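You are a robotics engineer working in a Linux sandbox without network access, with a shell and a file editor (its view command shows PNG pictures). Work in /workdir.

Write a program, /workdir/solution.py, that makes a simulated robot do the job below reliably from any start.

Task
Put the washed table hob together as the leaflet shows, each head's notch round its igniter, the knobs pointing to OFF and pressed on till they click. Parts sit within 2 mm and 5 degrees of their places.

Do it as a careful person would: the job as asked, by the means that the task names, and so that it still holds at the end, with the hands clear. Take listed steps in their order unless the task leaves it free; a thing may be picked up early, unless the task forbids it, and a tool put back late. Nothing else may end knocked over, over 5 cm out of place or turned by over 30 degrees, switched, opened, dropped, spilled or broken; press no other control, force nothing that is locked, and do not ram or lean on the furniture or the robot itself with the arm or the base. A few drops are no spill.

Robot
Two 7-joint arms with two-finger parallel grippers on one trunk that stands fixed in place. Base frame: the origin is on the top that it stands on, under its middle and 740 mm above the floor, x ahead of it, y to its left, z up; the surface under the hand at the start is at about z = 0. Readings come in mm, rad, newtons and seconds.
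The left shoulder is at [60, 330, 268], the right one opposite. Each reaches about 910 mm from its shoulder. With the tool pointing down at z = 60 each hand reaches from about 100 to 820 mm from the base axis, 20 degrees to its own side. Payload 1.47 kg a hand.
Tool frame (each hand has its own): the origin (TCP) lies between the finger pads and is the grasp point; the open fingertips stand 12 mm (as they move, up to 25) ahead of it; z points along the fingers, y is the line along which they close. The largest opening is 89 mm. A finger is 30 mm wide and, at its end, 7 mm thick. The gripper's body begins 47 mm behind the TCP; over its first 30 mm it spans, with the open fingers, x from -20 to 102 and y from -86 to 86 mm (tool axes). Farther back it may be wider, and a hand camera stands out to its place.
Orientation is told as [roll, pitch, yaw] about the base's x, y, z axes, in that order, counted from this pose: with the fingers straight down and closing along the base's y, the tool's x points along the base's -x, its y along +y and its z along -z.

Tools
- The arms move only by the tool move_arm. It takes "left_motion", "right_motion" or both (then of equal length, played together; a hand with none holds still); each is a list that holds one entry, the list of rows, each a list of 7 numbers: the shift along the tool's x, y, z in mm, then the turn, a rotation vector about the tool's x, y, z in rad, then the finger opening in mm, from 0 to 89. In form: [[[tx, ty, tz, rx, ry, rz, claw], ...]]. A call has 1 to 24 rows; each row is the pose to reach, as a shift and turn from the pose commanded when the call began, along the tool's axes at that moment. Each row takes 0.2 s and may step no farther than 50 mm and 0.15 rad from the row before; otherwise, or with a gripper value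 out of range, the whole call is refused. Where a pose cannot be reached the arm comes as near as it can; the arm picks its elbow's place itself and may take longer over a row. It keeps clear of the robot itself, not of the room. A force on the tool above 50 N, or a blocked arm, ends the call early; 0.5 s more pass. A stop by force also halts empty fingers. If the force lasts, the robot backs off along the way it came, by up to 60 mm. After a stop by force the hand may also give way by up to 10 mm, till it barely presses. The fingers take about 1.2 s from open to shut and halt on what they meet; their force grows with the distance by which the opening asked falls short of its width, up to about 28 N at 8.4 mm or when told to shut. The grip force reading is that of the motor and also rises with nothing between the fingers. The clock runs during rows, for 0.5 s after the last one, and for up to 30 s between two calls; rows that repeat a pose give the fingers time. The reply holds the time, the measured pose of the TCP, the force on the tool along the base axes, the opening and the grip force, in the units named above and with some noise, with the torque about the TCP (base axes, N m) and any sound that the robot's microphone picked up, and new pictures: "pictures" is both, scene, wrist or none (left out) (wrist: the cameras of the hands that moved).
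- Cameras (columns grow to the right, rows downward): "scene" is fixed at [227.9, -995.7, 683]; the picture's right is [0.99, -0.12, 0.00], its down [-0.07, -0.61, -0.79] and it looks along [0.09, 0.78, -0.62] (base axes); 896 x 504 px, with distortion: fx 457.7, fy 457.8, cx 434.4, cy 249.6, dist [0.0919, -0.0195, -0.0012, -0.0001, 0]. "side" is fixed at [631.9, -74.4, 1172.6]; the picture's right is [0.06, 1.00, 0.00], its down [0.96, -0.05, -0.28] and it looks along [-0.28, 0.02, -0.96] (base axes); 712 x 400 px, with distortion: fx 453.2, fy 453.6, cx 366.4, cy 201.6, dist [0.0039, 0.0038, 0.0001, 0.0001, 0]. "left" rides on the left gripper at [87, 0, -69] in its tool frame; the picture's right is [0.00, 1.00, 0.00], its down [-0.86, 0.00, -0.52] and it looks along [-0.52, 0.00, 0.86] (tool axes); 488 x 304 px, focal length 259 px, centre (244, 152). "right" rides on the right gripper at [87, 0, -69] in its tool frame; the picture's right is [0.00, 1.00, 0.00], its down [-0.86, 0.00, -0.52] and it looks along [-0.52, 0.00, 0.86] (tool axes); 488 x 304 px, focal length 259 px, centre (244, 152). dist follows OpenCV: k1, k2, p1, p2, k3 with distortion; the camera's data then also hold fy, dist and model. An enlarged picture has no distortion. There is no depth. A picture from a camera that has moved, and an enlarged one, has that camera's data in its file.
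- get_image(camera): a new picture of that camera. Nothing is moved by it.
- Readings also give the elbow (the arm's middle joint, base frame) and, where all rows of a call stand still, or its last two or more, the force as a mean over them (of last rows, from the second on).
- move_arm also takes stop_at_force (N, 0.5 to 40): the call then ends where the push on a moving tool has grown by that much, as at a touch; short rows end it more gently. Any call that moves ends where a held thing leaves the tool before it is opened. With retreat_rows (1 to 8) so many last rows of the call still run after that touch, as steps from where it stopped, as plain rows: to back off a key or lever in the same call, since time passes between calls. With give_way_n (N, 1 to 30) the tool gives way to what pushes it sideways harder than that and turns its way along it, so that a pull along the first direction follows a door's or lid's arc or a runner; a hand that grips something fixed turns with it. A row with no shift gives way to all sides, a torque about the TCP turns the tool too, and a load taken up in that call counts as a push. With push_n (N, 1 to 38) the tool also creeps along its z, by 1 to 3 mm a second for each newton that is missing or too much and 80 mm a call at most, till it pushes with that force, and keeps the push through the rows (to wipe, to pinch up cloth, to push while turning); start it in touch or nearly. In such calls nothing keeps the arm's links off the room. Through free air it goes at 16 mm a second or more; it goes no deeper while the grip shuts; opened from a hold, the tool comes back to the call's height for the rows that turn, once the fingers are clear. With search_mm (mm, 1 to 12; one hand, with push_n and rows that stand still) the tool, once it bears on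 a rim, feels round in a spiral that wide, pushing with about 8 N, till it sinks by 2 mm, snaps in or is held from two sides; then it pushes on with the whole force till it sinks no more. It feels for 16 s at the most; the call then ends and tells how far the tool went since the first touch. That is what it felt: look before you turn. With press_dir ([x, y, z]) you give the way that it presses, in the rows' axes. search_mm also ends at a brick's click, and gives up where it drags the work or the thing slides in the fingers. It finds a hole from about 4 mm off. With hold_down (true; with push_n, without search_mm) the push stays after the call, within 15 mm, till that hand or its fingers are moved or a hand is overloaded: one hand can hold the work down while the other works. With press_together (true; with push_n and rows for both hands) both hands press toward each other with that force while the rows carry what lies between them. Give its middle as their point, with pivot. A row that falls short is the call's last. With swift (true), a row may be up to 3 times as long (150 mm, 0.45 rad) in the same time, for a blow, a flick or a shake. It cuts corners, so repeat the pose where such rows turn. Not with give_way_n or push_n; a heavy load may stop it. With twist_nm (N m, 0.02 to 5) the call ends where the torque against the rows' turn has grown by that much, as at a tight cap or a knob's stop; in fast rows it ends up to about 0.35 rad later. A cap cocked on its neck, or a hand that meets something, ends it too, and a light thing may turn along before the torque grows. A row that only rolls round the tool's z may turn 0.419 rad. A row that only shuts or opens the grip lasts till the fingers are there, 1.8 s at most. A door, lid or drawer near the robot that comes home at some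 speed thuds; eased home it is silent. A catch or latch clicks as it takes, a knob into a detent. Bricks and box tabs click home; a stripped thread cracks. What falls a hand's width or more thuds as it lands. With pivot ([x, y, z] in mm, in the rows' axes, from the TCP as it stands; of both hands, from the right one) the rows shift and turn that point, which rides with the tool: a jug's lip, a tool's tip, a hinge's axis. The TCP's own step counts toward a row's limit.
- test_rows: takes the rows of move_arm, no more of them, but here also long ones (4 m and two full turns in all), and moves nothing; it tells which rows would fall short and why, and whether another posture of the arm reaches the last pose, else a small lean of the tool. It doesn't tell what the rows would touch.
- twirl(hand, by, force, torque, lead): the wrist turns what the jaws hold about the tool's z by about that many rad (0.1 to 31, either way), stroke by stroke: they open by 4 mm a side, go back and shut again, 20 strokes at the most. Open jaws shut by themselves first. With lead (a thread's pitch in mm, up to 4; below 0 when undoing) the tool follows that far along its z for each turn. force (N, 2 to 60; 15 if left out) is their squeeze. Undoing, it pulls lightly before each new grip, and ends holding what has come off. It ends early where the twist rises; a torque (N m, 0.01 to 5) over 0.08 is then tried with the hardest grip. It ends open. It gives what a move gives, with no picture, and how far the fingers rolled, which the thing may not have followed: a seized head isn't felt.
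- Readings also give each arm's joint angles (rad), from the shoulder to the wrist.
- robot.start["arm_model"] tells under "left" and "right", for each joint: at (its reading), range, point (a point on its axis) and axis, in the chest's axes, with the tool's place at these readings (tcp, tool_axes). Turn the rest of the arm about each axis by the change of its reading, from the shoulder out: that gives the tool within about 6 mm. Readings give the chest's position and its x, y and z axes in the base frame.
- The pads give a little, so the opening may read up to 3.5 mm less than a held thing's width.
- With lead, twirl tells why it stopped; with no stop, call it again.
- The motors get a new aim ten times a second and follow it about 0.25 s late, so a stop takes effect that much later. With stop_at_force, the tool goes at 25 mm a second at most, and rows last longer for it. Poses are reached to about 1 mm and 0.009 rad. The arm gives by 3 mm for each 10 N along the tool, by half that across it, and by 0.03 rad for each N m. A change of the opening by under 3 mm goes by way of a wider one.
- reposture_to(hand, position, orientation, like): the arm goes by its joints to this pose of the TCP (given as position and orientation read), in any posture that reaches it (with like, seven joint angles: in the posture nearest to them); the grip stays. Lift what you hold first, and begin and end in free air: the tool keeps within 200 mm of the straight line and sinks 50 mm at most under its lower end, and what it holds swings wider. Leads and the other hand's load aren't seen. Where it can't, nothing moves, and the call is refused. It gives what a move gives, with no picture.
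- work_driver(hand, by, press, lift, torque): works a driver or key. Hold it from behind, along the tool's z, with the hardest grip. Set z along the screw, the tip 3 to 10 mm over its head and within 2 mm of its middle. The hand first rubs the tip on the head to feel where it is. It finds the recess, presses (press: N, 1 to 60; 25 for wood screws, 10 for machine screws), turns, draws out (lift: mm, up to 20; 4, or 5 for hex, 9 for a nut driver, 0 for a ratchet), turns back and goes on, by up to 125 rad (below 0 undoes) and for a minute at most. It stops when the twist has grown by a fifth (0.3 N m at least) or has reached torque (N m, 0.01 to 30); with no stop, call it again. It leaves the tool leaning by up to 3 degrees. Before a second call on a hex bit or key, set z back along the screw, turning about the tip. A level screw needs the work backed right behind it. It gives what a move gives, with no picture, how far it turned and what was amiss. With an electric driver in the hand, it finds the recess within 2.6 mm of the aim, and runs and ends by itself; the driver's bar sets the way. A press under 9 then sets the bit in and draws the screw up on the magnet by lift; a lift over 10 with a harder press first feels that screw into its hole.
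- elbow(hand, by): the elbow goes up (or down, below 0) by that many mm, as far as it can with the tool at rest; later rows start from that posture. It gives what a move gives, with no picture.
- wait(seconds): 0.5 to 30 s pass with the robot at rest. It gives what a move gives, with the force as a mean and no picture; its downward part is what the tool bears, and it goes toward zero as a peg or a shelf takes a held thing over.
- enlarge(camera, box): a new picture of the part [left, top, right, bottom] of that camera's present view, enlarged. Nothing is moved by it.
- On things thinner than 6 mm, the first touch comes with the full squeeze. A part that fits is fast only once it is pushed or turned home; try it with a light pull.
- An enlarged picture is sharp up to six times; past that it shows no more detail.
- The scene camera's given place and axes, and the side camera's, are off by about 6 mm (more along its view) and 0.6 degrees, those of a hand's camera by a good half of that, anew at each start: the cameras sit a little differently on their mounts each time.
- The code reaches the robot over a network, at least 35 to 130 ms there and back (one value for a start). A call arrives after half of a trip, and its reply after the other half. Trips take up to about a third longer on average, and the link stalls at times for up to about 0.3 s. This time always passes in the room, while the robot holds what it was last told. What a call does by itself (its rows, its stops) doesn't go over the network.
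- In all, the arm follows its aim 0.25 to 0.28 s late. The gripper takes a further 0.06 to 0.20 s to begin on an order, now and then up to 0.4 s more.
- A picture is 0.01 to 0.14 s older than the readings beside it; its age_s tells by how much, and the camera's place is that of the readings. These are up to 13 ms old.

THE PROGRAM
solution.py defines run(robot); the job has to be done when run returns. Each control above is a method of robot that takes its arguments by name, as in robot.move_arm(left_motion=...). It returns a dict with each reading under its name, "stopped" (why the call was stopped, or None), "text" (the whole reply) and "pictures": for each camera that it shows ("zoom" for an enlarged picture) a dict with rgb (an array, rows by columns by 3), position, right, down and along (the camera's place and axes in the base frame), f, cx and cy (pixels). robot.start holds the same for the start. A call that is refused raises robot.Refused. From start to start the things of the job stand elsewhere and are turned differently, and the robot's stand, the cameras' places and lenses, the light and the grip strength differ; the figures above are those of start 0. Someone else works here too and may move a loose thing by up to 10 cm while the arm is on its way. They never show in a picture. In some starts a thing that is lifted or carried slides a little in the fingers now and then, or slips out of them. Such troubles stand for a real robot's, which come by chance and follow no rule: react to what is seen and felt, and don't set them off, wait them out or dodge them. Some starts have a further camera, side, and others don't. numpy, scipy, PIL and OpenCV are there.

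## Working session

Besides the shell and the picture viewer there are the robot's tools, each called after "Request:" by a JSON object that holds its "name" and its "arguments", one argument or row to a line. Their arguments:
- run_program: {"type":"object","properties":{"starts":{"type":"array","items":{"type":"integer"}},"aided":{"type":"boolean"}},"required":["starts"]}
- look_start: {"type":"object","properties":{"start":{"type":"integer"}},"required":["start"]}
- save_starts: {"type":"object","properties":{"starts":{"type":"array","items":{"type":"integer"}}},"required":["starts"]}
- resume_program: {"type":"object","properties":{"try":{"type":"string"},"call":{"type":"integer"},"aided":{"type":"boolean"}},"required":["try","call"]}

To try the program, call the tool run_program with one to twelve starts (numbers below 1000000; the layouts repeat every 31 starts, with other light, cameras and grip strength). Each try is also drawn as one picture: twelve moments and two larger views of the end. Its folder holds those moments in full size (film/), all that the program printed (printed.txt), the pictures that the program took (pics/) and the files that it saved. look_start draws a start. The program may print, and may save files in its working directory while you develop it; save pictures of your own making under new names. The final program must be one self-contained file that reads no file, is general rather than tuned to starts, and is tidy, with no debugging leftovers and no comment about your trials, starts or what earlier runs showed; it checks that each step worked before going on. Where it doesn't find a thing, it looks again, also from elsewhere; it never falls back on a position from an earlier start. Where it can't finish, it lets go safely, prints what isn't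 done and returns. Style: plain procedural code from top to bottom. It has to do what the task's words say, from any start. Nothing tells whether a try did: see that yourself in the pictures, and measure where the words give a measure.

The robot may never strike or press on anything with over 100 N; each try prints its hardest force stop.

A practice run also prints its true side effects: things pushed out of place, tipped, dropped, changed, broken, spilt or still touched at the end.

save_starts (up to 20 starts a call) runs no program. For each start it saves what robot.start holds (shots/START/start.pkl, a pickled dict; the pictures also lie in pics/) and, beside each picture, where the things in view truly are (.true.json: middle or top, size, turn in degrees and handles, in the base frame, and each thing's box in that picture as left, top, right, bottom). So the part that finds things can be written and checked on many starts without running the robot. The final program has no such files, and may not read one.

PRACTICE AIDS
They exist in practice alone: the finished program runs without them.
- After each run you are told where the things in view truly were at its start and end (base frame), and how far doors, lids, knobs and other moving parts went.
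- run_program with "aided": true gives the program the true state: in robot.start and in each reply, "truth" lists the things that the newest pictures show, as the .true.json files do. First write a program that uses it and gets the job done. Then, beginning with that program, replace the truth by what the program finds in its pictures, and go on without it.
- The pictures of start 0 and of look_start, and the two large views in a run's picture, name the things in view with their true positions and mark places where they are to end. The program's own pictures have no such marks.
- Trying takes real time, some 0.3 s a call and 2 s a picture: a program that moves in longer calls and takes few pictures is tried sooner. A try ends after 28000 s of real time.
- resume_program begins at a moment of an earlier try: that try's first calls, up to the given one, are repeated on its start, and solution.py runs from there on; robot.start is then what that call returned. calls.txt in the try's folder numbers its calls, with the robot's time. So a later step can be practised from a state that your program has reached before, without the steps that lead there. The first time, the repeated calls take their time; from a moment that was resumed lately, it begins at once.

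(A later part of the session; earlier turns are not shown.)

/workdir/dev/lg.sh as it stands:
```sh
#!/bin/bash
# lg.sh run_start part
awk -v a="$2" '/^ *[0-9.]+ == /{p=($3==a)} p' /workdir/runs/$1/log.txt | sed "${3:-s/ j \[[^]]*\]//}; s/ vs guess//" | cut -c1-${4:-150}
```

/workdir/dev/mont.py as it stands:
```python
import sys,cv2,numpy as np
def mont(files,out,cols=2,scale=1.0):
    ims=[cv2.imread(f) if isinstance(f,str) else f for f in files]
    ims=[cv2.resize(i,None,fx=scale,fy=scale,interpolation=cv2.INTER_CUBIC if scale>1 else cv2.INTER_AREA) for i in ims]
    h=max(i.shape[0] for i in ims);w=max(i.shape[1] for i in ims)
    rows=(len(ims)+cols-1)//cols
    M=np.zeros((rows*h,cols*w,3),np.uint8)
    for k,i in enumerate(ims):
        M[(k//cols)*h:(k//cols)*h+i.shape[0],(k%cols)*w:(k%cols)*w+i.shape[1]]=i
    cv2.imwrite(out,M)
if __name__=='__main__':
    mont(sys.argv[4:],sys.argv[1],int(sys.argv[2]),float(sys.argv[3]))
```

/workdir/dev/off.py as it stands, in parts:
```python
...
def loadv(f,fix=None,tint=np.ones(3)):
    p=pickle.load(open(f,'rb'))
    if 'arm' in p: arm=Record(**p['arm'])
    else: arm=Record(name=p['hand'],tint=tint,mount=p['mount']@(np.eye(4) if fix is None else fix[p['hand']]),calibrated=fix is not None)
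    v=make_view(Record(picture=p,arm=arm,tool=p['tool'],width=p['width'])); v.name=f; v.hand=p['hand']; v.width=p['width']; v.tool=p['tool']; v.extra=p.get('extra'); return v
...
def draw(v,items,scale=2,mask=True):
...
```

Request:
{"name": "run_program", "arguments": {
  "starts": [212,213,214,215,216,217,218,219,220,221,222,223]
}}

```text
start 212: the program ran to its end; ended at 638 s after 468 calls; force stops 0; side effects: none; picture: runs/030_start212/film.png
truly, at the start (base frame, mm): table hob body middle [344.0, 50.0, 40.0], turned -90.0 degrees; large spill dish middle [188.0, 311.0, 8.0], turned -89.0 degrees; large burner head middle [190.0, -430.0, 12.0], turned -8.0 degrees; large flame ring middle [288.0, 580.0, 6.0], turned -87.0 degrees; large burner cap middle [537.0, -371.0, 8.0], turned -42.0 degrees; large pan support middle [454.0, -244.0, 28.0], turned -92.0 degrees; small spill dish middle [166.0, -207.0, 8.0], turned -89.0 degrees; small burner head middle [241.0, 459.0, 12.0], turned -116.0 degrees; small flame ring middle [41.0, -146.0, 6.0], turned -120.0 degrees; small burner cap middle [435.0, 553.0, 8.0], turned -50.0 degrees; small pan support middle [445.0, 363.0, 28.0], turned -116.0 degrees; hob knob middle [637.0, 336.0, 14.0], turned -36.0 degrees; hob knob middle [301.0, -339.0, 14.0], turned 4.0 degrees; table hob leaflet middle [685.0, 54.0, 133.0], turned -91.0 degrees
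truly, at the end (base frame, mm): table hob body middle [344.0, 50.0, 40.0], turned -90.0 degrees; large spill dish middle [363.0, 136.0, 70.0], turned -44.0 degrees; large burner head middle [363.0, 135.0, 75.0], turned -90.0 degrees; large flame ring middle [363.0, 135.0, 88.0], turned -177.0 degrees; large burner cap middle [363.0, 136.0, 96.0], turned 18.0 degrees; large pan support middle [362.0, 136.0, 90.0], turned 0.0 degrees; small spill dish middle [363.0, -42.0, 70.0], turned -134.0 degrees; small burner head middle [364.0, -41.0, 75.0], turned -90.0 degrees; small flame ring middle [363.0, -42.0, 88.0], turned -151.0 degrees; small burner cap middle [363.0, -41.0, 96.0], turned -140.0 degrees; small pan support middle [363.0, -42.0, 90.0], turned -180.0 degrees; hob knob middle [246.0, 135.0, 79.0], turned -90.0 degrees; hob knob middle [246.0, -42.0, 79.0], turned -90.0 degrees
The hob is put together.
repost Sdish:2picks repost repost press:knob refusals 1

start 213: the program ran to its end; ended at 591 s after 483 calls; force stops 0; side effects: none; picture: runs/030_start213/film.png
truly, at the start (base frame, mm): table hob body middle [344.0, 250.0, 40.0], turned -90.0 degrees; large spill dish middle [183.0, 545.0, 8.0], turned 117.0 degrees; large burner head middle [117.0, 93.0, 12.0], turned 11.0 degrees; large flame ring middle [382.0, 711.0, 6.0], turned 20.0 degrees; large burner cap middle [146.0, -54.0, 8.0], turned 80.0 degrees; large pan support middle [438.0, -27.0, 28.0], turned -65.0 degrees; small spill dish middle [282.0, -40.0, 8.0], turned -117.0 degrees; small burner head middle [612.0, 502.0, 12.0], turned 158.0 degrees; small flame ring middle [622.0, -51.0, 6.0], turned 10.0 degrees; small burner cap middle [158.0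, 703.0, 8.0], turned -112.0 degrees; small pan support middle [420.0, 539.0, 28.0], turned -111.0 degrees; hob knob middle [626.0, 601.0, 14.0], turned 15.0 degrees; hob knob middle [419.0, -175.0, 14.0], turned 4.0 degrees; table hob leaflet middle [667.0, 230.0, 133.0], turned -95.0 degrees
truly, at the end (base frame, mm): table hob body middle [344.0, 250.0, 40.0], turned -90.0 degrees; large spill dish middle [364.0, 335.0, 70.0], turned 58.0 degrees; large burner head middle [363.0, 336.0, 75.0], turned -90.0 degrees; large flame ring middle [363.0, 335.0, 88.0], turned -26.0 degrees; large burner cap middle [362.0, 335.0, 96.0], turned 125.0 degrees; large pan support middle [363.0, 335.0, 90.0], turned 0.0 degrees; small spill dish middle [363.0, 158.0, 70.0], turned -87.0 degrees; small burner head middle [363.0, 158.0, 75.0], turned -90.0 degrees; small flame ring middle [362.0, 158.0, 88.0], turned 55.0 degrees; small burner cap middle [362.0, 159.0, 96.0], turned 97.0 degrees; small pan support middle [363.0, 158.0, 90.0], turned -180.0 degrees; hob knob middle [246.0, 335.0, 79.0], turned -90.0 degrees; hob knob middle [246.0, 158.0, 79.0], turned -90.0 degrees; paprika tin middle [208.0, -825.0, 10.0], turned -78.0 degrees
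The hob is put together.
repost press:Lhead SLIP:Lring search:Lring Lring:2picks SLIP:Scap search:Scap Scap:2picks press:knob press:knob refusals 0

start 214: the program ran to its end; ended at 658 s after 518 calls; force stops 0; side effects: none; picture: runs/030_start214/film.png
truly, at the start (base frame, mm): table hob body middle [272.0, 103.0, 40.0], turned -10.0 degrees; large spill dish middle [373.0, 373.0, 8.0], turned -156.0 degrees; large burner head middle [520.0, -273.0, 12.0], turned 8.0 degrees; large flame ring middle [190.0, 392.0, 6.0], turned 179.0 degrees; large burner cap middle [529.0, -367.0, 8.0], turned -106.0 degrees; large pan support middle [370.0, -173.0, 28.0], turned -64.0 degrees; small spill dish middle [75.0, -171.0, 8.0], turned 153.0 degrees; small burner head middle [200.0, 312.0, 12.0], turned -47.0 degrees; small flame ring middle [380.0, -334.0, 6.0], turned 123.0 degrees; small burner cap middle [237.0, 560.0, 8.0], turned 29.0 degrees; small pan support middle [452.0, 577.0, 28.0], turned 92.0 degrees; hob knob middle [567.0, 320.0, 14.0], turned -122.0 degrees; hob knob middle [201.0, -285.0, 14.0], turned -26.0 degrees; table hob leaflet middle [622.0, 59.0, 133.0], turned -92.0 degrees
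truly, at the end (base frame, mm): table hob body middle [272.0, 103.0, 40.0], turned -10.0 degrees; large spill dish middle [191.0, 136.0, 70.0], turned 131.0 degrees; large burner head middle [192.0, 137.0, 75.0], turned -10.0 degrees; large flame ring middle [192.0, 136.0, 88.0], turned 109.0 degrees; large burner cap middle [192.0, 136.0, 96.0], turned -25.0 degrees; large pan support middle [192.0, 136.0, 90.0], turned -100.0 degrees; small spill dish middle [366.0, 106.0, 70.0], turned 172.0 degrees; small burner head middle [366.0, 106.0, 75.0], turned -9.0 degrees; small flame ring middle [366.0, 106.0, 88.0], turned -172.0 degrees; small burner cap middle [365.0, 106.0, 96.0], turned -53.0 degrees; small pan support middle [366.0, 106.0, 90.0], turned 80.0 degrees; hob knob middle [346.0, -9.0, 79.0], turned -9.0 degrees; hob knob middle [172.0, 21.0, 79.0], turned -6.0 degrees
The hob is put together.
relay:Shead Shead:2picks search:Lcap Lcap:2picks refusals 0

start 215: the program ran to its end; ended at 651 s after 480 calls; force stops 0; side effects: none; picture: runs/030_start215/film.png
truly, at the start (base frame, mm): table hob body middle [344.0, -100.0, 40.0], turned -90.0 degrees; large spill dish middle [285.0, 172.0, 8.0], turned -64.0 degrees; large burner head middle [500.0, -381.0, 12.0], turned -12.0 degrees; large flame ring middle [305.0, 326.0, 6.0], turned 0.0 degrees; large burner cap middle [359.0, -489.0, 8.0], turned -64.0 degrees; large pan support middle [533.0, -560.0, 28.0], turned 23.0 degrees; small spill dish middle [187.0, -368.0, 8.0], turned -102.0 degrees; small burner head middle [605.0, 270.0, 12.0], turned -18.0 degrees; small flame ring middle [79.0, -457.0, 6.0], turned 68.0 degrees; small burner cap middle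 [198.0, 301.0, 8.0], turned -90.0 degrees; small pan support middle [443.0, 171.0, 28.0], turned -119.0 degrees; hob knob middle [582.0, 185.0, 14.0], turned -164.0 degrees; hob knob middle [168.0, -579.0, 14.0], turned 51.0 degrees; table hob leaflet middle [668.0, -79.0, 133.0], turned -92.0 degrees
truly, at the end (base frame, mm): table hob body middle [344.0, -100.0, 40.0], turned -90.0 degrees; large spill dish middle [363.0, -15.0, 70.0], turned -78.0 degrees; large burner head middle [364.0, -15.0, 75.0], turned -90.0 degrees; large flame ring middle [363.0, -15.0, 88.0], turned -47.0 degrees; large burner cap middle [363.0, -15.0, 96.0], turned 11.0 degrees; large pan support middle [363.0, -15.0, 90.0], turned 90.0 degrees; small spill dish middle [363.0, -191.0, 70.0], turned -71.0 degrees; small burner head middle [363.0, -192.0, 75.0], turned -89.0 degrees; small flame ring middle [363.0, -192.0, 88.0], turned 173.0 degrees; small burner cap middle [363.0, -191.0, 96.0], turned -104.0 degrees; small pan support middle [363.0, -192.0, 90.0], turned 180.0 degrees; hob knob middle [246.0, -15.0, 79.0], turned -90.0 degrees; hob knob middle [246.0, -192.0, 79.0], turned -90.0 degrees
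The hob is put together.
Sdish:2picks search:Lsupport Lsupport:2picks refusals 0

start 216: the program ran to its end; ended at 671 s after 492 calls; force stops 0; side effects: none; picture: runs/030_start216/film.png
truly, at the start (base frame, mm): table hob body middle [294.0, -200.0, 40.0], turned -90.0 degrees; large spill dish middle [246.0, 79.0, 8.0], turned -80.0 degrees; large burner head middle [-4.0, -440.0, 12.0], turned 37.0 degrees; large flame ring middle [216.0, 268.0, 6.0], turned 48.0 degrees; large burner cap middle [377.0, -666.0, 8.0], turned -161.0 degrees; large pan support middle [391.0, -483.0, 28.0], turned -70.0 degrees; small spill dish middle [233.0, -462.0, 8.0], turned -120.0 degrees; small burner head middle [405.0, 223.0, 12.0], turned -40.0 degrees; small flame ring middle [256.0, -612.0, 6.0], turned 19.0 degrees; small burner cap middle [84.0, 186.0, 8.0], turned 161.0 degrees; small pan support middle [401.0, 87.0, 28.0], turned -121.0 degrees; hob knob middle [500.0, 231.0, 14.0], turned 169.0 degrees; hob knob middle [154.0, -589.0, 14.0], turned 92.0 degrees; table hob leaflet middle [619.0, -195.0, 133.0], turned -84.0 degrees
truly, at the end (base frame, mm): table hob body middle [294.0, -200.0, 40.0], turned -90.0 degrees; large spill dish middle [313.0, -115.0, 70.0], turned -155.0 degrees; large burner head middle [314.0, -115.0, 75.0], turned -90.0 degrees; large flame ring middle [313.0, -115.0, 88.0], turned 3.0 degrees; large burner cap middle [313.0, -115.0, 96.0], turned -75.0 degrees; large pan support middle [313.0, -115.0, 90.0], turned 0.0 degrees; small spill dish middle [313.0, -292.0, 70.0], turned -75.0 degrees; small burner head middle [313.0, -292.0, 75.0], turned -90.0 degrees; small flame ring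 middle [313.0, -292.0, 88.0], turned 79.0 degrees; small burner cap middle [314.0, -292.0, 96.0], turned -124.0 degrees; small pan support middle [313.0, -292.0, 90.0], turned 180.0 degrees; hob knob middle [196.0, -115.0, 79.0], turned -90.0 degrees; hob knob middle [196.0, -292.0, 79.0], turned -91.0 degrees
The hob is put together.
press:Lhead refusals 0

start 217: the program ran to its end; ended at 634 s after 461 calls; force stops 0; side effects: none; picture: runs/030_start217/film.png
truly, at the start (base frame, mm): table hob body middle [277.0, -73.0, 40.0], turned -2.0 degrees; large spill dish middle [255.0, 232.0, 8.0], turned 64.0 degrees; large burner head middle [220.0, -599.0, 12.0], turned 9.0 degrees; large flame ring middle [327.0, 387.0, 6.0], turned 126.0 degrees; large burner cap middle [524.0, -576.0, 8.0], turned 88.0 degrees; large pan support middle [416.0, -390.0, 28.0], turned -54.0 degrees; small spill dish middle [211.0, -298.0, 8.0], turned 7.0 degrees; small burner head middle [428.0, 359.0, 12.0], turned -54.0 degrees; small flame ring middle [274.0, -444.0, 6.0], turned 66.0 degrees; small burner cap middle [214.0, 364.0, 8.0], turned 88.0 degrees; small pan support middle [442.0, 186.0, 28.0], turned -117.0 degrees; hob knob middle [675.0, 128.0, 14.0], turned -32.0 degrees; hob knob middle [614.0, -528.0, 14.0], turned 142.0 degrees; table hob leaflet middle [658.0, -225.0, 133.0], turned -82.0 degrees
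truly, at the end (base frame, mm): table hob body middle [277.0, -73.0, 40.0], turned -2.0 degrees; large spill dish middle [192.0, -51.0, 70.0], turned 31.0 degrees; large burner head middle [192.0, -52.0, 75.0], turned -3.0 degrees; large flame ring middle [192.0, -52.0, 88.0], turned 49.0 degrees; large burner cap middle [193.0, -52.0, 96.0], turned 175.0 degrees; large pan support middle [193.0, -51.0, 90.0], turned 88.0 degrees; small spill dish middle [370.0, -58.0, 70.0], turned 95.0 degrees; small burner head middle [369.0, -57.0, 75.0], turned -1.0 degrees; small flame ring middle [370.0, -58.0, 88.0], turned 139.0 degrees; small burner cap middle [369.0, -57.0, 96.0], turned 12.0 degrees; small pan support middle [370.0, -57.0, 90.0], turned -92.0 degrees; hob knob middle [366.0, -174.0, 79.0], turned -1.0 degrees; hob knob middle [189.0, -169.0, 79.0], turned -2.0 degrees
The hob is put together.
Shead:2picks press:knob press:knob refusals 0

start 218: the program ran to its end; ended at 774 s after 382 calls; force stops 1, the hardest at 50 N; side effects: none; picture: runs/030_start218/film.png
truly, at the start (base frame, mm): table hob body middle [294.0, -200.0, 40.0], turned -90.0 degrees; large spill dish middle [196.0, 91.0, 8.0], turned -66.0 degrees; large burner head middle [143.0, -657.0, 12.0], turned 5.0 degrees; large flame ring middle [569.0, 190.0, 6.0], turned -164.0 degrees; large burner cap middle [441.0, -704.0, 8.0], turned 81.0 degrees; large pan support middle [388.0, -477.0, 28.0], turned -65.0 degrees; small spill dish middle [169.0, -460.0, 8.0], turned -111.0 degrees; small burner head middle [481.0, -153.0, 12.0], turned -54.0 degrees; small flame ring middle [349.0, -648.0, 6.0], turned -112.0 degrees; small burner cap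 middle [372.0, 211.0, 8.0], turned -128.0 degrees; small pan support middle [405.0, 70.0, 28.0], turned -119.0 degrees; hob knob middle [7.0, 114.0, 14.0], turned 77.0 degrees; hob knob middle [54.0, -522.0, 14.0], turned 79.0 degrees; table hob leaflet middle [631.0, -213.0, 133.0], turned -90.0 degrees
truly, at the end (base frame, mm): table hob body middle [294.0, -200.0, 40.0], turned -90.0 degrees; large spill dish middle [312.0, -115.0, 70.0], turned -97.0 degrees; large burner head middle [220.0, -233.0, 74.0], turned -107.0 degrees; large flame ring middle [569.0, 190.0, 6.0], turned -164.0 degrees; large burner cap middle [441.0, -704.0, 8.0], turned 81.0 degrees; large pan support middle [362.0, -550.0, 28.0], turned -70.0 degrees; small spill dish middle [314.0, -292.0, 70.0], turned -125.0 degrees; small burner head middle [481.0, -153.0, 12.0], turned -54.0 degrees; small flame ring middle [349.0, -648.0, 6.0], turned -112.0 degrees; small burner cap middle [372.0, 211.0, 8.0], turned -128.0 degrees; small pan support middle [405.0, 70.0, 28.0], turned -119.0 degrees; hob knob middle [7.0, 114.0, 14.0], turned 77.0 degrees; hob knob middle [54.0, -522.0, 14.0], turned 79.0 degrees
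Not done: large head, small head, large ring, small ring, large cap, small cap, large support, small support, knob, knob.
insp:None insp:None insp:None insp:None insp:None insp:None insp:None insp:None insp:None insp:None insp:None insp:None insp:None insp:None insp:None insp:None insp:None insp:None insp:None insp:None insp:None insp:None insp:None insp:None insp:None search:Lhead Lhead:1picks:FAILED refusals 0

start 219: the program ran to its end; ended at 834 s after 589 calls; force stops 0; side effects: none; picture: runs/030_start219/film.png
truly, at the start (base frame, mm): table hob body middle [340.0, -108.0, 40.0], turned -91.0 degrees; large spill dish middle [189.0, 162.0, 8.0], turned -75.0 degrees; large burner head middle [543.0, -446.0, 12.0], turned -63.0 degrees; large flame ring middle [382.0, 387.0, 6.0], turned -95.0 degrees; large burner cap middle [195.0, -611.0, 8.0], turned -163.0 degrees; large pan support middle [435.0, -607.0, 28.0], turned 169.0 degrees; small spill dish middle [373.0, -367.0, 8.0], turned 89.0 degrees; small burner head middle [322.0, 266.0, 12.0], turned -126.0 degrees; small flame ring middle [217.0, -349.0, 6.0], turned 171.0 degrees; small burner cap middle [187.0, 339.0, 8.0], turned 66.0 degrees; small pan support middle [506.0, 232.0, 28.0], turned 7.0 degrees; hob knob middle [272.0, 404.0, 14.0], turned -175.0 degrees; hob knob middle [534.0, -349.0, 14.0], turned 173.0 degrees; table hob leaflet middle [625.0, -75.0, 133.0], turned -91.0 degrees
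truly, at the end (base frame, mm): table hob body middle [340.0, -108.0, 40.0], turned -91.0 degrees; large spill dish middle [360.0, -23.0, 70.0], turned -78.0 degrees; large burner head middle [360.0, -24.0, 75.0], turned -89.0 degrees; large flame ring middle [360.0, -24.0, 88.0], turned -160.0 degrees; large burner cap middle [359.0, -24.0, 96.0], turned 160.0 degrees; large pan support middle [360.0, -24.0, 90.0], turned -91.0 degrees; small spill dish middle [358.0, -201.0, 70.0], turned 119.0 degrees; small burner head middle [358.0, -200.0, 75.0], turned -91.0 degrees; small flame ring middle [358.0, -200.0, 88.0], turned -129.0 degrees; small burner cap middle [357.0, -200.0, 96.0], turned 50.0 degrees; small pan support middle [357.0, -201.0, 90.0], turned -90.0 degrees; hob knob middle [243.0, -22.0, 79.0], turned -90.0 degrees; hob knob middle [241.0, -199.0, 79.0], turned -91.0 degrees
The hob is put together.
press:Lhead SLIP:Shead search:Shead Shead:2picks SLIP:Lring search:Lring Lring:2picks SLIP:Lcap search:Lcap SLIP:Lcap search:Lcap Lcap:3picks press:knob refusals 0

start 220: the program ran to its end; ended at 1004 s after 773 calls; force stops 0; side effects: none; picture: runs/030_start220/film.png
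truly, at the start (base frame, mm): table hob body middle [256.0, 119.0, 40.0], turned 1.0 degrees; large spill dish middle [205.0, 446.0, 8.0], turned -36.0 degrees; large burner head middle [140.0, -87.0, 12.0], turned 56.0 degrees; large flame ring middle [379.0, 495.0, 6.0], turned -143.0 degrees; large burner cap middle [316.0, -387.0, 8.0], turned 17.0 degrees; large pan support middle [487.0, -232.0, 28.0], turned -110.0 degrees; small spill dish middle [245.0, -226.0, 8.0], turned 68.0 degrees; small burner head middle [192.0, 572.0, 12.0], turned 0.0 degrees; small flame ring middle [78.0, -243.0, 6.0], turned 110.0 degrees; small burner cap middle [470.0, 334.0, 8.0], turned 17.0 degrees; small pan support middle [564.0, 583.0, 28.0], turned -65.0 degrees; hob knob middle [513.0, 421.0, 14.0], turned -12.0 degrees; hob knob middle [540.0, -378.0, 14.0], turned -113.0 degrees; table hob leaflet middle [633.0, 109.0, 133.0], turned -88.0 degrees
truly, at the end (base frame, mm): table hob body middle [256.0, 119.0, 40.0], turned 1.0 degrees; large spill dish middle [171.0, 136.0, 70.0], turned 177.0 degrees; large burner head middle [171.0, 135.0, 75.0], turned 2.0 degrees; large flame ring middle [171.0, 135.0, 88.0], turned 128.0 degrees; large burner cap middle [171.0, 135.0, 96.0], turned 108.0 degrees; large pan support middle [585.0, -245.0, 28.0], turned 90.0 degrees; small spill dish middle [348.0, 140.0, 70.0], turned 85.0 degrees; small burner head middle [347.0, 141.0, 75.0], turned 2.0 degrees; small flame ring middle [348.0, 140.0, 88.0], turned 66.0 degrees; small burner cap middle [348.0, 140.0, 96.0], turned -27.0 degrees; small pan support middle [564.0, 583.0, 28.0], turned -65.0 degrees; hob knob middle [513.0, 421.0, 14.0], turned -12.0 degrees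; hob knob middle [540.0, -378.0, 14.0], turned -113.0 degrees
Not done: large support, small support, knob, knob.
press:Lhead relay:Lsupport relay:Lsupport search:Lsupport hover:Lsupport relay:Lsupport hover:Lsupport relay:Lsupport hover:Lsupport relay:Lsupport hover:Lsupport relay:Lsupport hover:Lsupport relay:Lsupport hover:Lsupport relay:Lsupport hover:Lsupport relay:Lsupport hover:Lsupport relay:Lsupport hover:Lsupport relay:Lsupport hover:Lsupport relay:Lsupport hover:Lsupport relay:Lsupport hover:Lsupport relay:Lsupport Lsupport:13picks:FAILED refusals 61

start 221: the program ran to its end; ended at 577 s after 451 calls; force stops 0; side effects: none; picture: runs/030_start221/film.png
truly, at the start (base frame, mm): table hob body middle [297.0, -127.0, 40.0], turned -4.0 degrees; large spill dish middle [195.0, 103.0, 8.0], turned -106.0 degrees; large burner head middle [251.0, -496.0, 12.0], turned -20.0 degrees; large flame ring middle [167.0, 299.0, 6.0], turned -161.0 degrees; large burner cap middle [597.0, -463.0, 8.0], turned -16.0 degrees; large pan support middle [458.0, -430.0, 28.0], turned -93.0 degrees; small spill dish middle [237.0, -362.0, 8.0], turned -173.0 degrees; small burner head middle [538.0, 139.0, 12.0], turned 156.0 degrees; small flame ring middle [395.0, -592.0, 6.0], turned -24.0 degrees; small burner cap middle [497.0, 306.0, 8.0], turned 131.0 degrees; small pan support middle [378.0, 114.0, 28.0], turned -139.0 degrees; hob knob middle [306.0, 360.0, 14.0], turned -78.0 degrees; hob knob middle [488.0, -597.0, 14.0], turned -36.0 degrees; table hob leaflet middle [679.0, -150.0, 133.0], turned -90.0 degrees
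truly, at the end (base frame, mm): table hob body middle [297.0, -127.0, 40.0], turned -4.0 degrees; large spill dish middle [214.0, -103.0, 70.0], turned -125.0 degrees; large burner head middle [214.0, -103.0, 75.0], turned -4.0 degrees; large flame ring middle [214.0, -104.0, 88.0], turned -164.0 degrees; large burner cap middle [213.0, -103.0, 96.0], turned 55.0 degrees; large pan support middle [214.0, -102.0, 90.0], turned -4.0 degrees; small spill dish middle [391.0, -115.0, 70.0], turned -177.0 degrees; small burner head middle [390.0, -114.0, 75.0], turned -4.0 degrees; small flame ring middle [390.0, -115.0, 88.0], turned 47.0 degrees; small burner cap middle [390.0, -114.0, 96.0], turned 83.0 degrees; small pan support middle [391.0, -114.0, 90.0], turned 176.0 degrees; hob knob middle [383.0, -231.0, 79.0], turned -4.0 degrees; hob knob middle [206.0, -219.0, 79.0], turned -4.0 degrees
The hob is put together.
noroute: noroute: repost press:knob refusals 10

start 222: the program ran to its end; ended at 670 s after 487 calls; force stops 0; side effects: none; picture: runs/030_start222/film.png
truly, at the start (base frame, mm): table hob body middle [312.0, -35.0, 40.0], turned -172.0 degrees; large spill dish middle [251.0, 229.0, 8.0], turned -86.0 degrees; large burner head middle [233.0, -419.0, 12.0], turned 155.0 degrees; large flame ring middle [388.0, 473.0, 6.0], turned -108.0 degrees; large burner cap middle [623.0, -328.0, 8.0], turned 64.0 degrees; large pan support middle [383.0, -345.0, 28.0], turned -67.0 degrees; small spill dish middle [196.0, -296.0, 8.0], turned 88.0 degrees; small burner head middle [194.0, 340.0, 12.0], turned -32.0 degrees; small flame ring middle [409.0, -579.0, 6.0], turned -55.0 degrees; small burner cap middle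 [100.0, 181.0, 8.0], turned -105.0 degrees; small pan support middle [480.0, 283.0, 28.0], turned 73.0 degrees; hob knob middle [359.0, 323.0, 14.0], turned 45.0 degrees; hob knob middle [537.0, -379.0, 14.0], turned -149.0 degrees; table hob leaflet middle [627.0, -25.0, 133.0], turned -93.0 degrees
truly, at the end (base frame, mm): table hob body middle [312.0, -35.0, 40.0], turned -172.0 degrees; large spill dish middle [399.0, -42.0, 70.0], turned -108.0 degrees; large burner head middle [398.0, -42.0, 75.0], turned -171.0 degrees; large flame ring middle [398.0, -42.0, 88.0], turned -175.0 degrees; large burner cap middle [398.0, -42.0, 96.0], turned 177.0 degrees; large pan support middle [398.0, -42.0, 90.0], turned 8.0 degrees; small spill dish middle [223.0, -68.0, 70.0], turned -174.0 degrees; small burner head middle [223.0, -67.0, 75.0], turned -173.0 degrees; small flame ring middle [223.0, -67.0, 88.0], turned 44.0 degrees; small burner cap middle [223.0, -67.0, 96.0], turned -127.0 degrees; small pan support middle [223.0, -68.0, 90.0], turned 8.0 degrees; hob knob middle [207.0, 49.0, 79.0], turned -172.0 degrees; hob knob middle [382.0, 74.0, 79.0], turned -172.0 degrees
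The hob is put together.
relay:Shead Shead:2picks refusals 0

start 223: the program ran to its end; ended at 607 s after 492 calls; force stops 0; side effects: none; picture: runs/030_start223/film.png
truly, at the start (base frame, mm): table hob body middle [344.0, 250.0, 40.0], turned -90.0 degrees; large spill dish middle [75.0, 491.0, 8.0], turned 105.0 degrees; large burner head middle [455.0, -162.0, 12.0], turned 13.0 degrees; large flame ring middle [251.0, 737.0, 6.0], turned 146.0 degrees; large burner cap middle [582.0, -150.0, 8.0], turned 76.0 degrees; large pan support middle [455.0, -24.0, 28.0], turned -91.0 degrees; small spill dish middle [300.0, -51.0, 8.0], turned -172.0 degrees; small burner head middle [422.0, 740.0, 12.0], turned -111.0 degrees; small flame ring middle [105.0, -38.0, 6.0], turned -160.0 degrees; small burner cap middle [603.0, 632.0, 8.0], turned -158.0 degrees; small pan support middle [416.0, 544.0, 28.0], turned -101.0 degrees; hob knob middle [588.0, 553.0, 14.0], turned 119.0 degrees; hob knob middle [264.0, -222.0, 14.0], turned -119.0 degrees; table hob leaflet middle [662.0, 245.0, 133.0], turned -85.0 degrees
truly, at the end (base frame, mm): table hob body middle [344.0, 250.0, 40.0], turned -90.0 degrees; large spill dish middle [362.0, 335.0, 70.0], turned -30.0 degrees; large burner head middle [363.0, 335.0, 75.0], turned -89.0 degrees; large flame ring middle [362.0, 335.0, 88.0], turned 86.0 degrees; large burner cap middle [363.0, 334.0, 96.0], turned 117.0 degrees; large pan support middle [363.0, 335.0, 90.0], turned -90.0 degrees; small spill dish middle [363.0, 158.0, 70.0], turned -141.0 degrees; small burner head middle [363.0, 158.0, 75.0], turned -90.0 degrees; small flame ring middle [362.0, 159.0,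 88.0], turned -145.0 degrees; small burner cap middle [362.0, 158.0, 96.0], turned 142.0 degrees; small pan support middle [364.0, 158.0, 90.0], turned -90.0 degrees; hob knob middle [246.0, 335.0, 79.0], turned -90.0 degrees; hob knob middle [246.0, 158.0, 79.0], turned -90.0 degrees; paprika tin middle [208.0, -825.0, 10.0], turned -78.0 degrees
The hob is put together.
repost Ssupport:2picks press:knob repost press:knob press:knob press:knob knob:2picks repost refusals 1
```

```bash
cd /workdir; dev/lg.sh 030_start218 Lhead 's/xxx//' 230 | grep -v "out of reach" | head -40
```

```text
 186.4 == Lhead (144.3,-656.6,-0.0 y-84.9 t0.0)
 186.4  plan right j [-0.2, -0.7, 0.2, 2.8, 0.1, 1.0, -0.4] seat cost1.2 w56 (144.3,-656.6,31.2 y95.1 t0.0) roll171-> (312.9,-114.9,94.2 y0.0 t0.0) roll320
 191.5   standing s043.pkl q0.86 (143.6,-657.3,-0.0 y-85.0 t0.0) [0.6 -0.8 -0.0 |0.0 -0.0 -0.1]
 200.9   pick True w 56.1 j [-1.1, -0.0, -0.2, 2.7, -0.0, 0.5, 0.2]
 207.7    ! right (292.2,-289.4,123.7 y-67.3 t0.4) w 32.8 F [-0.8  0.2  0.2] stopped in row 6 (right hand): the force on the tool passed its limit at 50 N (the readings are from after the {}
 212.8    ! right (321.8,-284.0,249.4 y-170.3 t15.0) w 88.7 F [-0.4 -0.4 -0.5] None {'heard': 'thud'}
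 218.5    elbow right 1.4s [-0.7, -1.2, 0.7, 2.7, 0.4, 1.4, 0.9] [0.1, -0.9, 0.2, 2.7, -0.1, 1.3, 1.4] z 412.0 486.6 tool [0.3 0.0 0.3 |-0.1 -0.3 0.1]
 226.5    elbow right 1.7s [1.0, -1.2, -0.7, 2.7, -0.4, 1.4, -0.8] [0.1, -0.9, -0.0, 2.7, 0.3, 1.3, -1.6] z 404.8 491.1 tool [0.3 -0.1 0.4 |0.0 -0.2 -0.1]
 251.9    elbow left 1.4s [0.7, 0.8, 0.8, 1.1, -0.6, 1.2, 0.3] [1.0, 0.6, 0.4, 1.2, -0.3, 1.1, 0.1] z 455.4 474.6 tool [-0.0 0.1 -0.1 |-0.1 0.0 -0.0]
 251.9    fallen 1.03(427.4,-445.4,27.8 tilt91 az26) 1.01(398.8,-510.1,15.7 tilt50 az-62) 1.01(394.8,-470.1,66.6 tilt50 az-62)
 251.9    fallen 1.05(355.1,-402.8,33.5 tilt77 az-67) 1.01(314.3,-298.0,101.9 tilt151 az154) 0.94(120.2,-359.3,41.3 tilt124 az-44)
 251.9    fallen 1.18(281.6,-336.4,79.5 tilt55 az-95) 1.04(133.8,-285.7,31.5 tilt52 az-147) 1.02(365.4,-386.7,61.8 tilt125 az94)
 251.9    fallen 1.11(531.7,-340.9,33.4 tilt124 az179) 1.06(316.6,-351.1,91.3 tilt96 az-92) 1.01(316.4,-382.3,88.4 tilt84 az91)
 299.6    elbow left 1.4s [-0.6, -0.8, -0.6, 2.1, -0.4, 1.7, 0.5] [-1.2, -0.6, -0.2, 2.2, -0.1, 1.5, 0.1] z 506.9 542.0 tool [0.4 0.6 0.4 |-0.0 0.0 0.0]
 305.6    elbow right 1.3s [-0.5, -1.5, 0.7, 3.0, 0.6, 1.3, 0.3] [-0.0, -1.3, 0.2, 3.1, 0.1, 1.1, 0.7] z 338.2 400.2 tool [-0.7 -0.1 -0.3 |0.2 -0.1 0.1]
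 308.8    inspect s050.pkl (281.6,-336.4,79.5 tilt55 az-95) -> None q0.30
 319.4    inspect s052.pkl (531.7,-340.9,33.4 tilt124 az179) -> None q0.46
 328.7    inspect s054.pkl (316.6,-351.1,91.3 tilt96 az-92) -> None q0.19
 335.8    elbow right 1.2s [-0.1, -1.1, 0.5, 3.0, 0.3, 1.0, 0.6] [0.2, -1.0, 0.1, 3.0, -0.1, 1.0, 0.9] z 438.6 462.4 tool [-0.1 0.2 0.4 |0.1 -0.1 -0.1]
 340.0    elbow right 1.2s [0.4, -1.2, -0.5, 3.0, -0.4, 1.1, -0.4] [0.1, -1.1, -0.2, 3.0, -0.0, 1.0, -0.6] z 418.2 447.1 tool [0.3 0.1 -0.1 |-0.3 -0.3 0.1]
 340.0    inspect s056.pkl (314.3,-298.0,101.9 tilt151 az154) -> None q0.29
 350.7    inspect s058.pkl (394.8,-470.1,66.6 tilt50 az-62) -> None q0.16
 361.4    inspect s060.pkl (355.1,-402.8,33.5 tilt77 az-67) -> None q0.29
 381.6    fallen
 381.6    fallen 0.93(456.8,-438.1,33.8 tilt79 az-152) 0.87(439.4,-469.8,35.2 tilt85 az6)
 381.6    fallen 0.96(110.3,-852.2,23.4 tilt72 az-87)
 421.0    elbow left 1.6s [-0.2, -1.0, 0.5, 2.2, 0.7, 1.4, -0.6] [0.6, -0.8, 0.1, 2.3, 0.2, 1.1, -0.2] z 473.1 518.4 tool [-0.7 -0.2 0.3 |-0.1 -0.0 -0.0]
 431.9    fallen
 431.9    fallen 1.12(379.1,217.3,1.4 tilt13 az-175)
 431.9    fallen 0.80(250.0,534.4,32.1 tilt108 az86)
 470.2    inspect s068.pkl (379.1,217.3,1.4 tilt13 az-175) -> None q0.27
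 481.5    elbow left 1.6s [-0.3, -0.9, -0.7, 2.1, -0.6, 1.8, 0.6] [-1.3, -0.6, -0.2, 2.2, -0.1, 1.5, 0.1] z 474.2 540.9 tool [-0.4 0.3 -0.4 |-0.0 0.0 0.0]
 524.2    fallen 0.99(57.9,-270.1,48.4 tilt125 az94) 0.87(5.4,-60.5,86.4 tilt84 az91) 0.85(117.1,-276.6,36.4 tilt79 az-152)
 524.2    fallen 0.95(205.1,-151.7,80.2 tilt56 az-180) 0.89(458.8,-444.0,32.7 tilt88 az-164) 0.89(153.1,-319.7,18.2 tilt56 az-180)
 524.2    fallen 0.97(45.7,-408.2,31.1 tilt51 az75)
 524.2    fallen 1.05(427.9,-126.5,23.8 tilt73 az-172) 0.97(705.9,38.8,24.2 tilt75 az103) 0.96(302.3,-120.3,80.2 tilt56 az-180)
 524.2    fallen 1.17(279.6,-841.6,17.5 tilt55 az-95) 1.12(448.2,-693.5,21.0 tilt33 az-102) 0.82(358.1,-484.7,54.7 tilt56 az-180)
 524.2    fallen 1.03(102.6,-373.9,48.4 tilt124 az-44) 1.00(396.2,-524.3,35.4 tilt87 az-79)
 562.0    inspect s076.pkl (279.6,-841.6,17.5 tilt55 az-95) -> None q0.36
 573.2    inspect s078.pkl (448.2,-693.5,21.0 tilt33 az-102) -> None q0.53
```

```bash
cd /workdir; dev/lg.sh 030_start220 Lsupport 's/xxx//' 250 | grep -v "out of reach" | head -60
```

```text
 452.8 == Lsupport (486.5,-232.2,-0.0 y-19.4 t0.0)
 460.6    unreachable right (486.5,-232.2,69.3 y160.6 t0.0) right hand would fall short: row 20, 21, 22 (row 20: the arm would meet the other arm; short by 10.0 mm and 0.035 rad; another posture of the arm reaches the last pose)
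 460.6    unreachable right (486.5,-232.2,69.3 y-109.4 t0.0) right hand would fall short: row 20, 21 (row 20: the arm would meet the other arm; short by 13.0 mm and 0.0 rad; another posture of the arm reaches the last pose)
 460.6    unreachable right (486.5,-232.2,69.3 y70.6 t0.0) right hand would fall short: row 21 (row 21: the arm would meet the other arm; short by 7.0 mm and 0.017 rad; another posture of the arm reaches the last pose)
 460.6    unreachable right (486.5,-232.2,69.3 y-19.4 t0.0) right hand would fall short: row 19, 20 (row 19: the arm would meet the other arm; short by 14.0 mm and 0.035 rad; another posture of the arm reaches the last pose)
 460.6  plan right j [-1.1, -0.6, -0.3, 2.2, -0.2, 1.6, 0.2] relay cost2.2 w38 (486.5,-232.2,69.3 y160.6 t0.0) roll148-> (480.0,-245.0,69.3 y180.0 t0.0) roll169
 470.5   standing s067.pkl q0.63 (486.8,-232.1,0.0 y-19.7 t0.0) [0.3 0.2 0.0 |0.0 -0.0 -0.2]
 482.3   pick False w 56.0 j [-0.4, 0.0, 0.6, 2.3, -0.0, 0.9, 0.6]
 482.3    unreachable right (486.8,-232.1,69.3 y-109.7 t0.0) right hand would fall short: row 17, 18 (row 17: the arm would meet the other arm; short by 11.0 mm and 0.0 rad; another posture of the arm reaches the last pose)
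 490.1    unreachable right (486.8,-232.1,69.3 y-109.7 t0.0) right hand would fall short: row 20 (row 20: the arm would meet the other arm; short by 10.0 mm and 0.0 rad; another posture of the arm reaches the last pose)
 490.1    unreachable right (486.8,-232.1,69.3 y70.3 t0.0) right hand would fall short: row 21 (row 21: the arm would meet the other arm; short by 3.0 mm and 0.017 rad; another posture of the arm reaches the last pose)
 490.1    unreachable right (486.8,-232.1,69.3 y-19.7 t0.0) right hand would fall short: row 19, 20 (row 19: the arm would meet the other arm; short by 13.0 mm and 0.017 rad; another posture of the arm reaches the last pose)
 490.1    unreachable right (486.8,-232.1,69.3 y160.3 t0.0) right hand would fall short: row 20, 21 (row 20: the arm would meet the other arm; short by 9.0 mm and 0.035 rad; another posture of the arm reaches the last pose)
 490.1  plan right j [-1.1, -0.6, -0.3, 2.2, -0.2, 1.5, 0.2] relay cost2.6 w38 (486.8,-232.1,69.3 y-109.7 t0.0) roll237-> (480.0,-245.0,69.3 y180.0 t0.0) roll169
 499.7   standing s069.pkl q0.05 None [-0.2 2.2 0.0 |0.0 -0.0 -31.6]
 504.0   look_for True near [ 487. -232.    0.] (575.9,-204.6,-0.0 tilt0 az166)
 504.0  plan right j [-0.1, -0.6, 0.3, 2.7, 0.3, 0.5, -0.2] seat cost2.7 w38 (575.9,-204.6,69.3 y71.1 t0.0) roll57-> (170.7,135.6,131.3 y-88.6 t0.0) roll195
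 509.3   standing s071.pkl q0.67 (575.9,-204.9,-0.0 y-19.2 t0.0) [0.1 -0.3 -0.0 |-0.0 -0.0 -0.3]
 509.3    refused at hover right hand would fall short: row 19, 20 (row 19: the arm would meet the other arm; short by 9.0 mm and 0.052 rad; another posture of the arm reaches the last pose)
 509.3    unreachable right (575.9,-204.9,69.3 y-19.2 t0.0) right hand would fall short: row 20 (row 20: the arm would meet the other arm; short by 12.0 mm and 0.017 rad; another posture of the arm reaches the last pose)
 519.9    unreachable right (575.9,-204.9,69.3 y-19.2 t0.0) right hand would fall short: row 20, 21 (row 20: the arm would meet the other arm; short by 15.0 mm and 0.017 rad; another posture of the arm reaches the last pose)
 519.9    unreachable right (575.9,-204.9,69.3 y160.8 t0.0) right hand would fall short: row 20, 21 (row 20: the arm would meet the other arm; short by 11.0 mm and 0.035 rad; another posture of the arm reaches the last pose)
 519.9    unreachable right (575.9,-204.9,69.3 y70.8 t0.0) right hand would fall short: row 20 (row 20: the arm would meet the other arm; short by 7.0 mm and 0.017 rad; another posture of the arm reaches the last pose)
 519.9  plan right j [-1.2, -0.6, -0.3, 2.2, -0.1, 1.5, 0.2] relay cost4.2 w38 (575.9,-204.9,69.3 y-19.2 t0.0) roll327-> (585.0,-245.0,69.3 y180.0 t0.0) roll171
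 530.8   standing s073.pkl q0.73 (575.7,-204.5,-0.0 y-19.0 t0.0) [-0.3 0.3 -0.0 |0.0 0.0 0.1]
 539.5   pick True w 38.2 j [0.2, 0.4, -0.0, 2.0, 0.0, 0.8, -2.6]
 545.5   held s075.pkl q0.66 w 38.2 slide(tool) [-0.5 0.6 0.0 |0.1 0.1 0.1]
 551.9   lowered short -0.1 xy err [ 0.5 -0.1] F [ 0.65 -1.57  2.62] w 38.2 j [0.6, 0.5, -0.4, 2.0, 0.3, 0.8, -0.0]
 556.1   standing s076.pkl q0.70 (585.5,-245.4,0.0 y-179.5 t0.0) [-0.5 0.4 0.0 |-0.0 0.0 0.5]
 556.1    refused at hover right hand would fall short: row 15, 16 (row 15: the arm would meet the other arm; short by 10.0 mm and 0.017 rad; another posture of the arm reaches the last pose)
 556.1    unreachable right (585.5,-245.4,69.3 y-179.5 t0.0) right hand would fall short: row 15, 16 (row 15: the arm would meet the other arm; short by 10.0 mm and 0.017 rad; another posture of the arm reaches the last pose)
 567.5    elbow right 1.5s [-0.3, -0.9, -0.7, 2.1, -0.6, 1.8, 0.7] [-1.1, -0.6, -0.3, 2.2, -0.2, 1.5, 0.2] z 476.4 536.5 tool [-0.4 -0.1 0.0 |0.0 -0.0 -0.1]
 567.5    unreachable right (585.5,-245.4,69.3 y-179.5 t0.0) right hand would fall short: row 21, 22, 23 (row 21: the arm would meet the other arm; short by 14.0 mm and 0.035 rad; another posture of the arm reaches the last pose)
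 567.5    unreachable right (585.5,-245.4,69.3 y-89.5 t0.0) right hand would fall short: row 21, 22, 23 (row 21: the arm would meet the other arm; short by 17.0 mm and 0.0 rad; another posture of the arm reaches the last pose)
 567.5    unreachable right (585.5,-245.4,69.3 y90.5 t0.0) right hand would fall short: row 22, 23, 24 (row 22: the arm would meet the other arm; short by 12.0 mm and 0.052 rad; another posture of the arm reaches the last pose)
 567.5  plan right j [-1.1, -0.6, -0.3, 2.2, -0.2, 1.5, 0.2] relay cost4.2 w38 (585.5,-245.4,69.3 y-179.5 t0.0) roll171-> (585.0,-245.0,69.3 y180.0 t0.0) roll171
 577.2   standing s077.pkl q0.68 (585.6,-245.0,-0.0 y-179.5 t0.0) [-0.1 -0.4 -0.0 |-0.0 0.0 -0.0]
 586.4   pick True w 38.3 j [-0.3, 0.4, 0.4, 2.0, -0.3, 0.8, 0.3]
 587.5   held s079.pkl q0.66 w 38.3 slide(tool) [-0.2 -0.4 -0.0 |0.1 0.2 -0.0]
 593.3   lowered short 0.1 xy err [ 0.8 -0.4] F [ 0.8  0.2 -2.4] w 38.3 j [-0.2, 0.5, 0.4, 2.0, -0.3, 0.8, 0.3]
 596.9   standing s080.pkl q0.65 (585.7,-245.1,0.0 y-179.6 t0.0) [-0.7 0.1 0.0 |-0.0 0.0 0.4]
 596.9    refused at hover right hand would fall short: row 15, 16 (row 15: the arm would meet the other arm; short by 11.0 mm and 0.035 rad; another posture of the arm reaches the last pose)
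 596.9    unreachable right (585.7,-245.1,69.3 y-179.6 t0.0) right hand would fall short: row 15, 16 (row 15: the arm would meet the other arm; short by 11.0 mm and 0.035 rad; another posture of the arm reaches the last pose)
 606.9    unreachable right (585.7,-245.1,69.3 y-179.6 t0.0) right hand would fall short: row 21, 22 (row 21: the arm would meet the other arm; short by 12.0 mm and 0.035 rad; another posture of the arm reaches the last pose)
 606.9    unreachable right (585.7,-245.1,69.3 y-89.6 t0.0) right hand would fall short: row 21, 22 (row 21: the arm would meet the other arm; short by 14.0 mm and 0.0 rad; another posture of the arm reaches the last pose)
 606.9    unreachable right (585.7,-245.1,69.3 y90.4 t0.0) right hand would fall short: row 22, 23 (row 22: the arm would meet the other arm; short by 10.0 mm and 0.035 rad; another posture of the arm reaches the last pose)
 606.9  plan right j [-1.1, -0.6, -0.3, 2.2, -0.2, 1.5, 0.2] relay cost4.2 w38 (585.7,-245.1,69.3 y-179.6 t0.0) roll171-> (585.0,-245.0,69.3 y180.0 t0.0) roll171
 616.5   standing s081.pkl q0.74 (585.8,-245.2,-0.0 y-179.7 t0.0) [-0.1 0.0 -0.0 |-0.0 0.0 -0.1]
 626.4   pick True w 38.1 j [-0.2, 0.4, 0.4, 2.0, -0.3, 0.8, 0.3]
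 627.5   held s083.pkl q0.67 w 38.1 slide(tool) [1.0 -0.1 0.0 |0.1 0.2 -0.4]
 633.0   lowered short 0.3 xy err [0.  0.8] F [ 0.8  0.  -3.1] w 38.1 j [-0.2, 0.4, 0.4, 2.0, -0.3, 0.8, 0.3]
 636.6   standing s084.pkl q0.66 (585.2,-244.2,0.0 y-179.8 t0.0) [-0.2 -0.8 0.0 |-0.0 0.0 0.2]
 636.6    refused at hover right hand would fall short: row 15, 16 (row 15: the arm would meet the other arm; short by 10.0 mm and 0.017 rad; another posture of the arm reaches the last pose)
 636.6    unreachable right (585.2,-244.2,69.3 y-179.8 t0.0) right hand would fall short: row 15, 16 (row 15: the arm would meet the other arm; short by 10.0 mm and 0.017 rad; another posture of the arm reaches the last pose)
 646.2    unreachable right (585.2,-244.2,69.3 y-179.8 t0.0) right hand would fall short: row 21, 22 (row 21: the arm would meet the other arm; short by 14.0 mm and 0.035 rad; another posture of the arm reaches the last pose)
 646.2    unreachable right (585.2,-244.2,69.3 y-89.8 t0.0) right hand would fall short: row 21, 22 (row 21: the arm would meet the other arm; short by 15.0 mm and 0.0 rad; another posture of the arm reaches the last pose)
 646.2    unreachable right (585.2,-244.2,69.3 y90.2 t0.0) right hand would fall short: row 22, 23 (row 22: the arm would meet the other arm; short by 12.0 mm and 0.052 rad; another posture of the arm reaches the last pose)
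 646.2  plan right j [-1.1, -0.6, -0.3, 2.2, -0.2, 1.5, 0.2] relay cost4.2 w38 (585.2,-244.2,69.3 y-179.8 t0.0) roll171-> (585.0,-245.0,69.3 y180.0 t0.0) roll171
 655.8   standing s085.pkl q0.72 (584.9,-243.8,0.0 y-179.7 t0.0) [0.4 -0.4 0.0 |-0.0 0.0 0.1]
 665.2   pick True w 38.0 j [-0.3, 0.4, 0.4, 2.0, -0.3, 0.8, 0.3]
```

View /workdir/runs/030_start218/film.png

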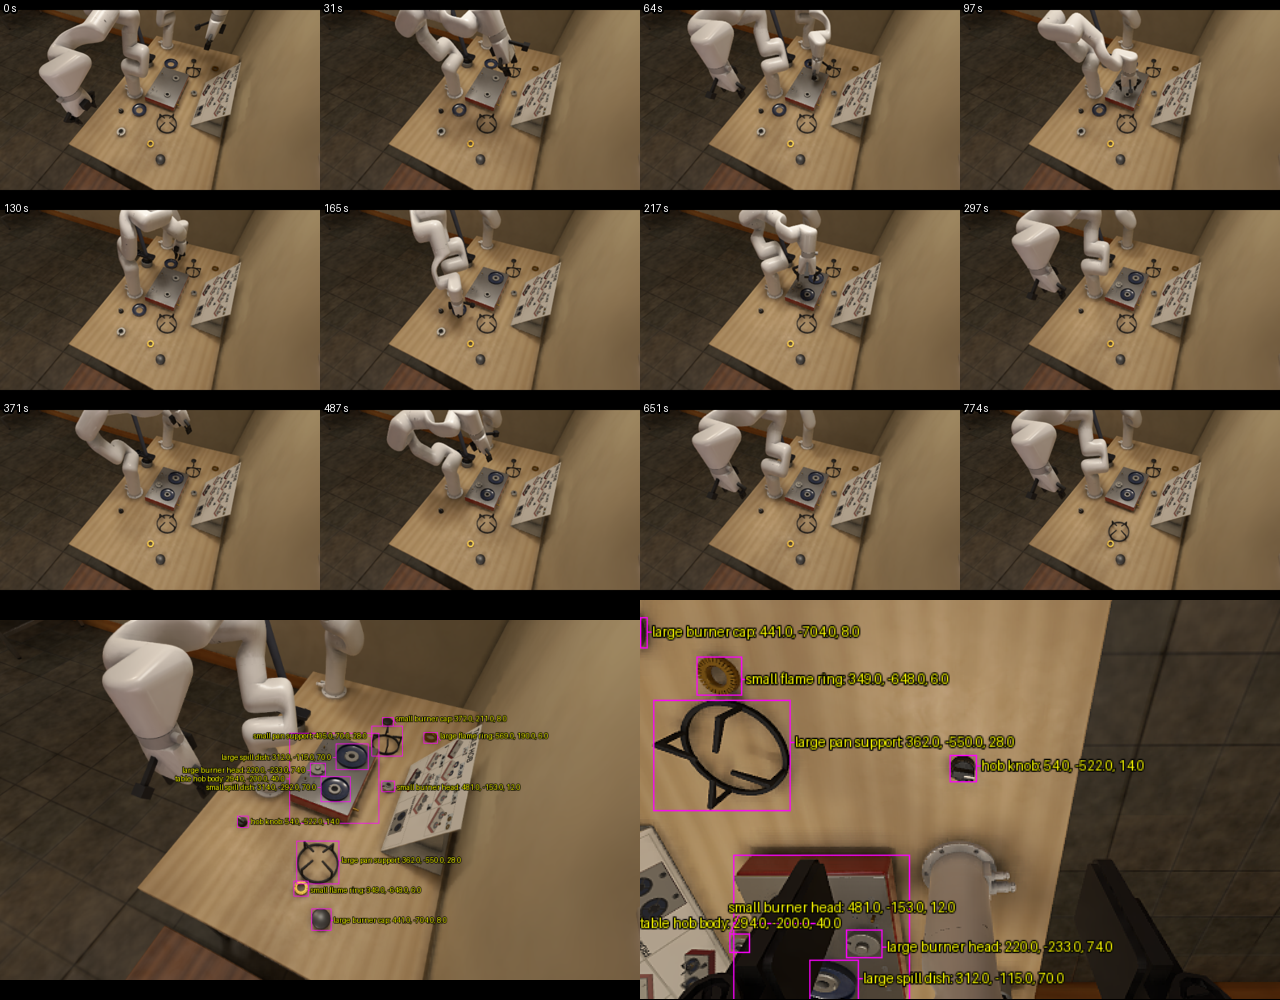

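```bash
cd /workdir; for r in $(ls -d runs/02*_start{3,34,65,96} 2>/dev/null); do echo $r; dev/lg.sh ${r#runs/} Lsupport 's/ j \[[^]]*\]//' 170 | grep "plan\|unreach\|no route" | head -5; done; grep -n " 20[0-9]\.[0-9]\| 21[0-3]\.[0-9]" runs/030_start218/calls.txt | cut -c1-160 | head; cd dev; cat > t_p218.py <<'E'
from off import *
ims=[]
for k in (45,46,47,48):
    v=loadv(f'/workdir/runs/030_start218/s{k:03d}.pkl'); ims.append(draw(v,[],1.5,False))
mont(ims,'b.png',2)
E
python3 t_p218.py
```

```text
runs/020_start3
runs/021_start3
runs/022_start3
runs/023_start65
runs/025_start96
runs/026_start96
 529.3  plan right seat cost2.2 w38 (486.6,-232.0,69.3 y160.5 t0.0) roll148-> (170.7,135.7,131.3 y-88.6 t0.0) roll195
160:160 200.9 s move_arm
161:161 201.1 s test_rows
162:162 206.0 s move_arm
163:163 207.7 s move_arm
164:164 208.9 s move_arm
165:165 209.0 s test_rows
166:166 212.8 s move_arm
167:167 212.9 s get_imageawk: fatal: cannot open file `/workdir/runs/020_start3/log.txt' for reading: No such file or directory
awk: fatal: cannot open file `/workdir/runs/021_start3/log.txt' for reading: No such file or directory
awk: fatal: cannot open file `/workdir/runs/022_start3/log.txt' for reading: No such file or directory
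```

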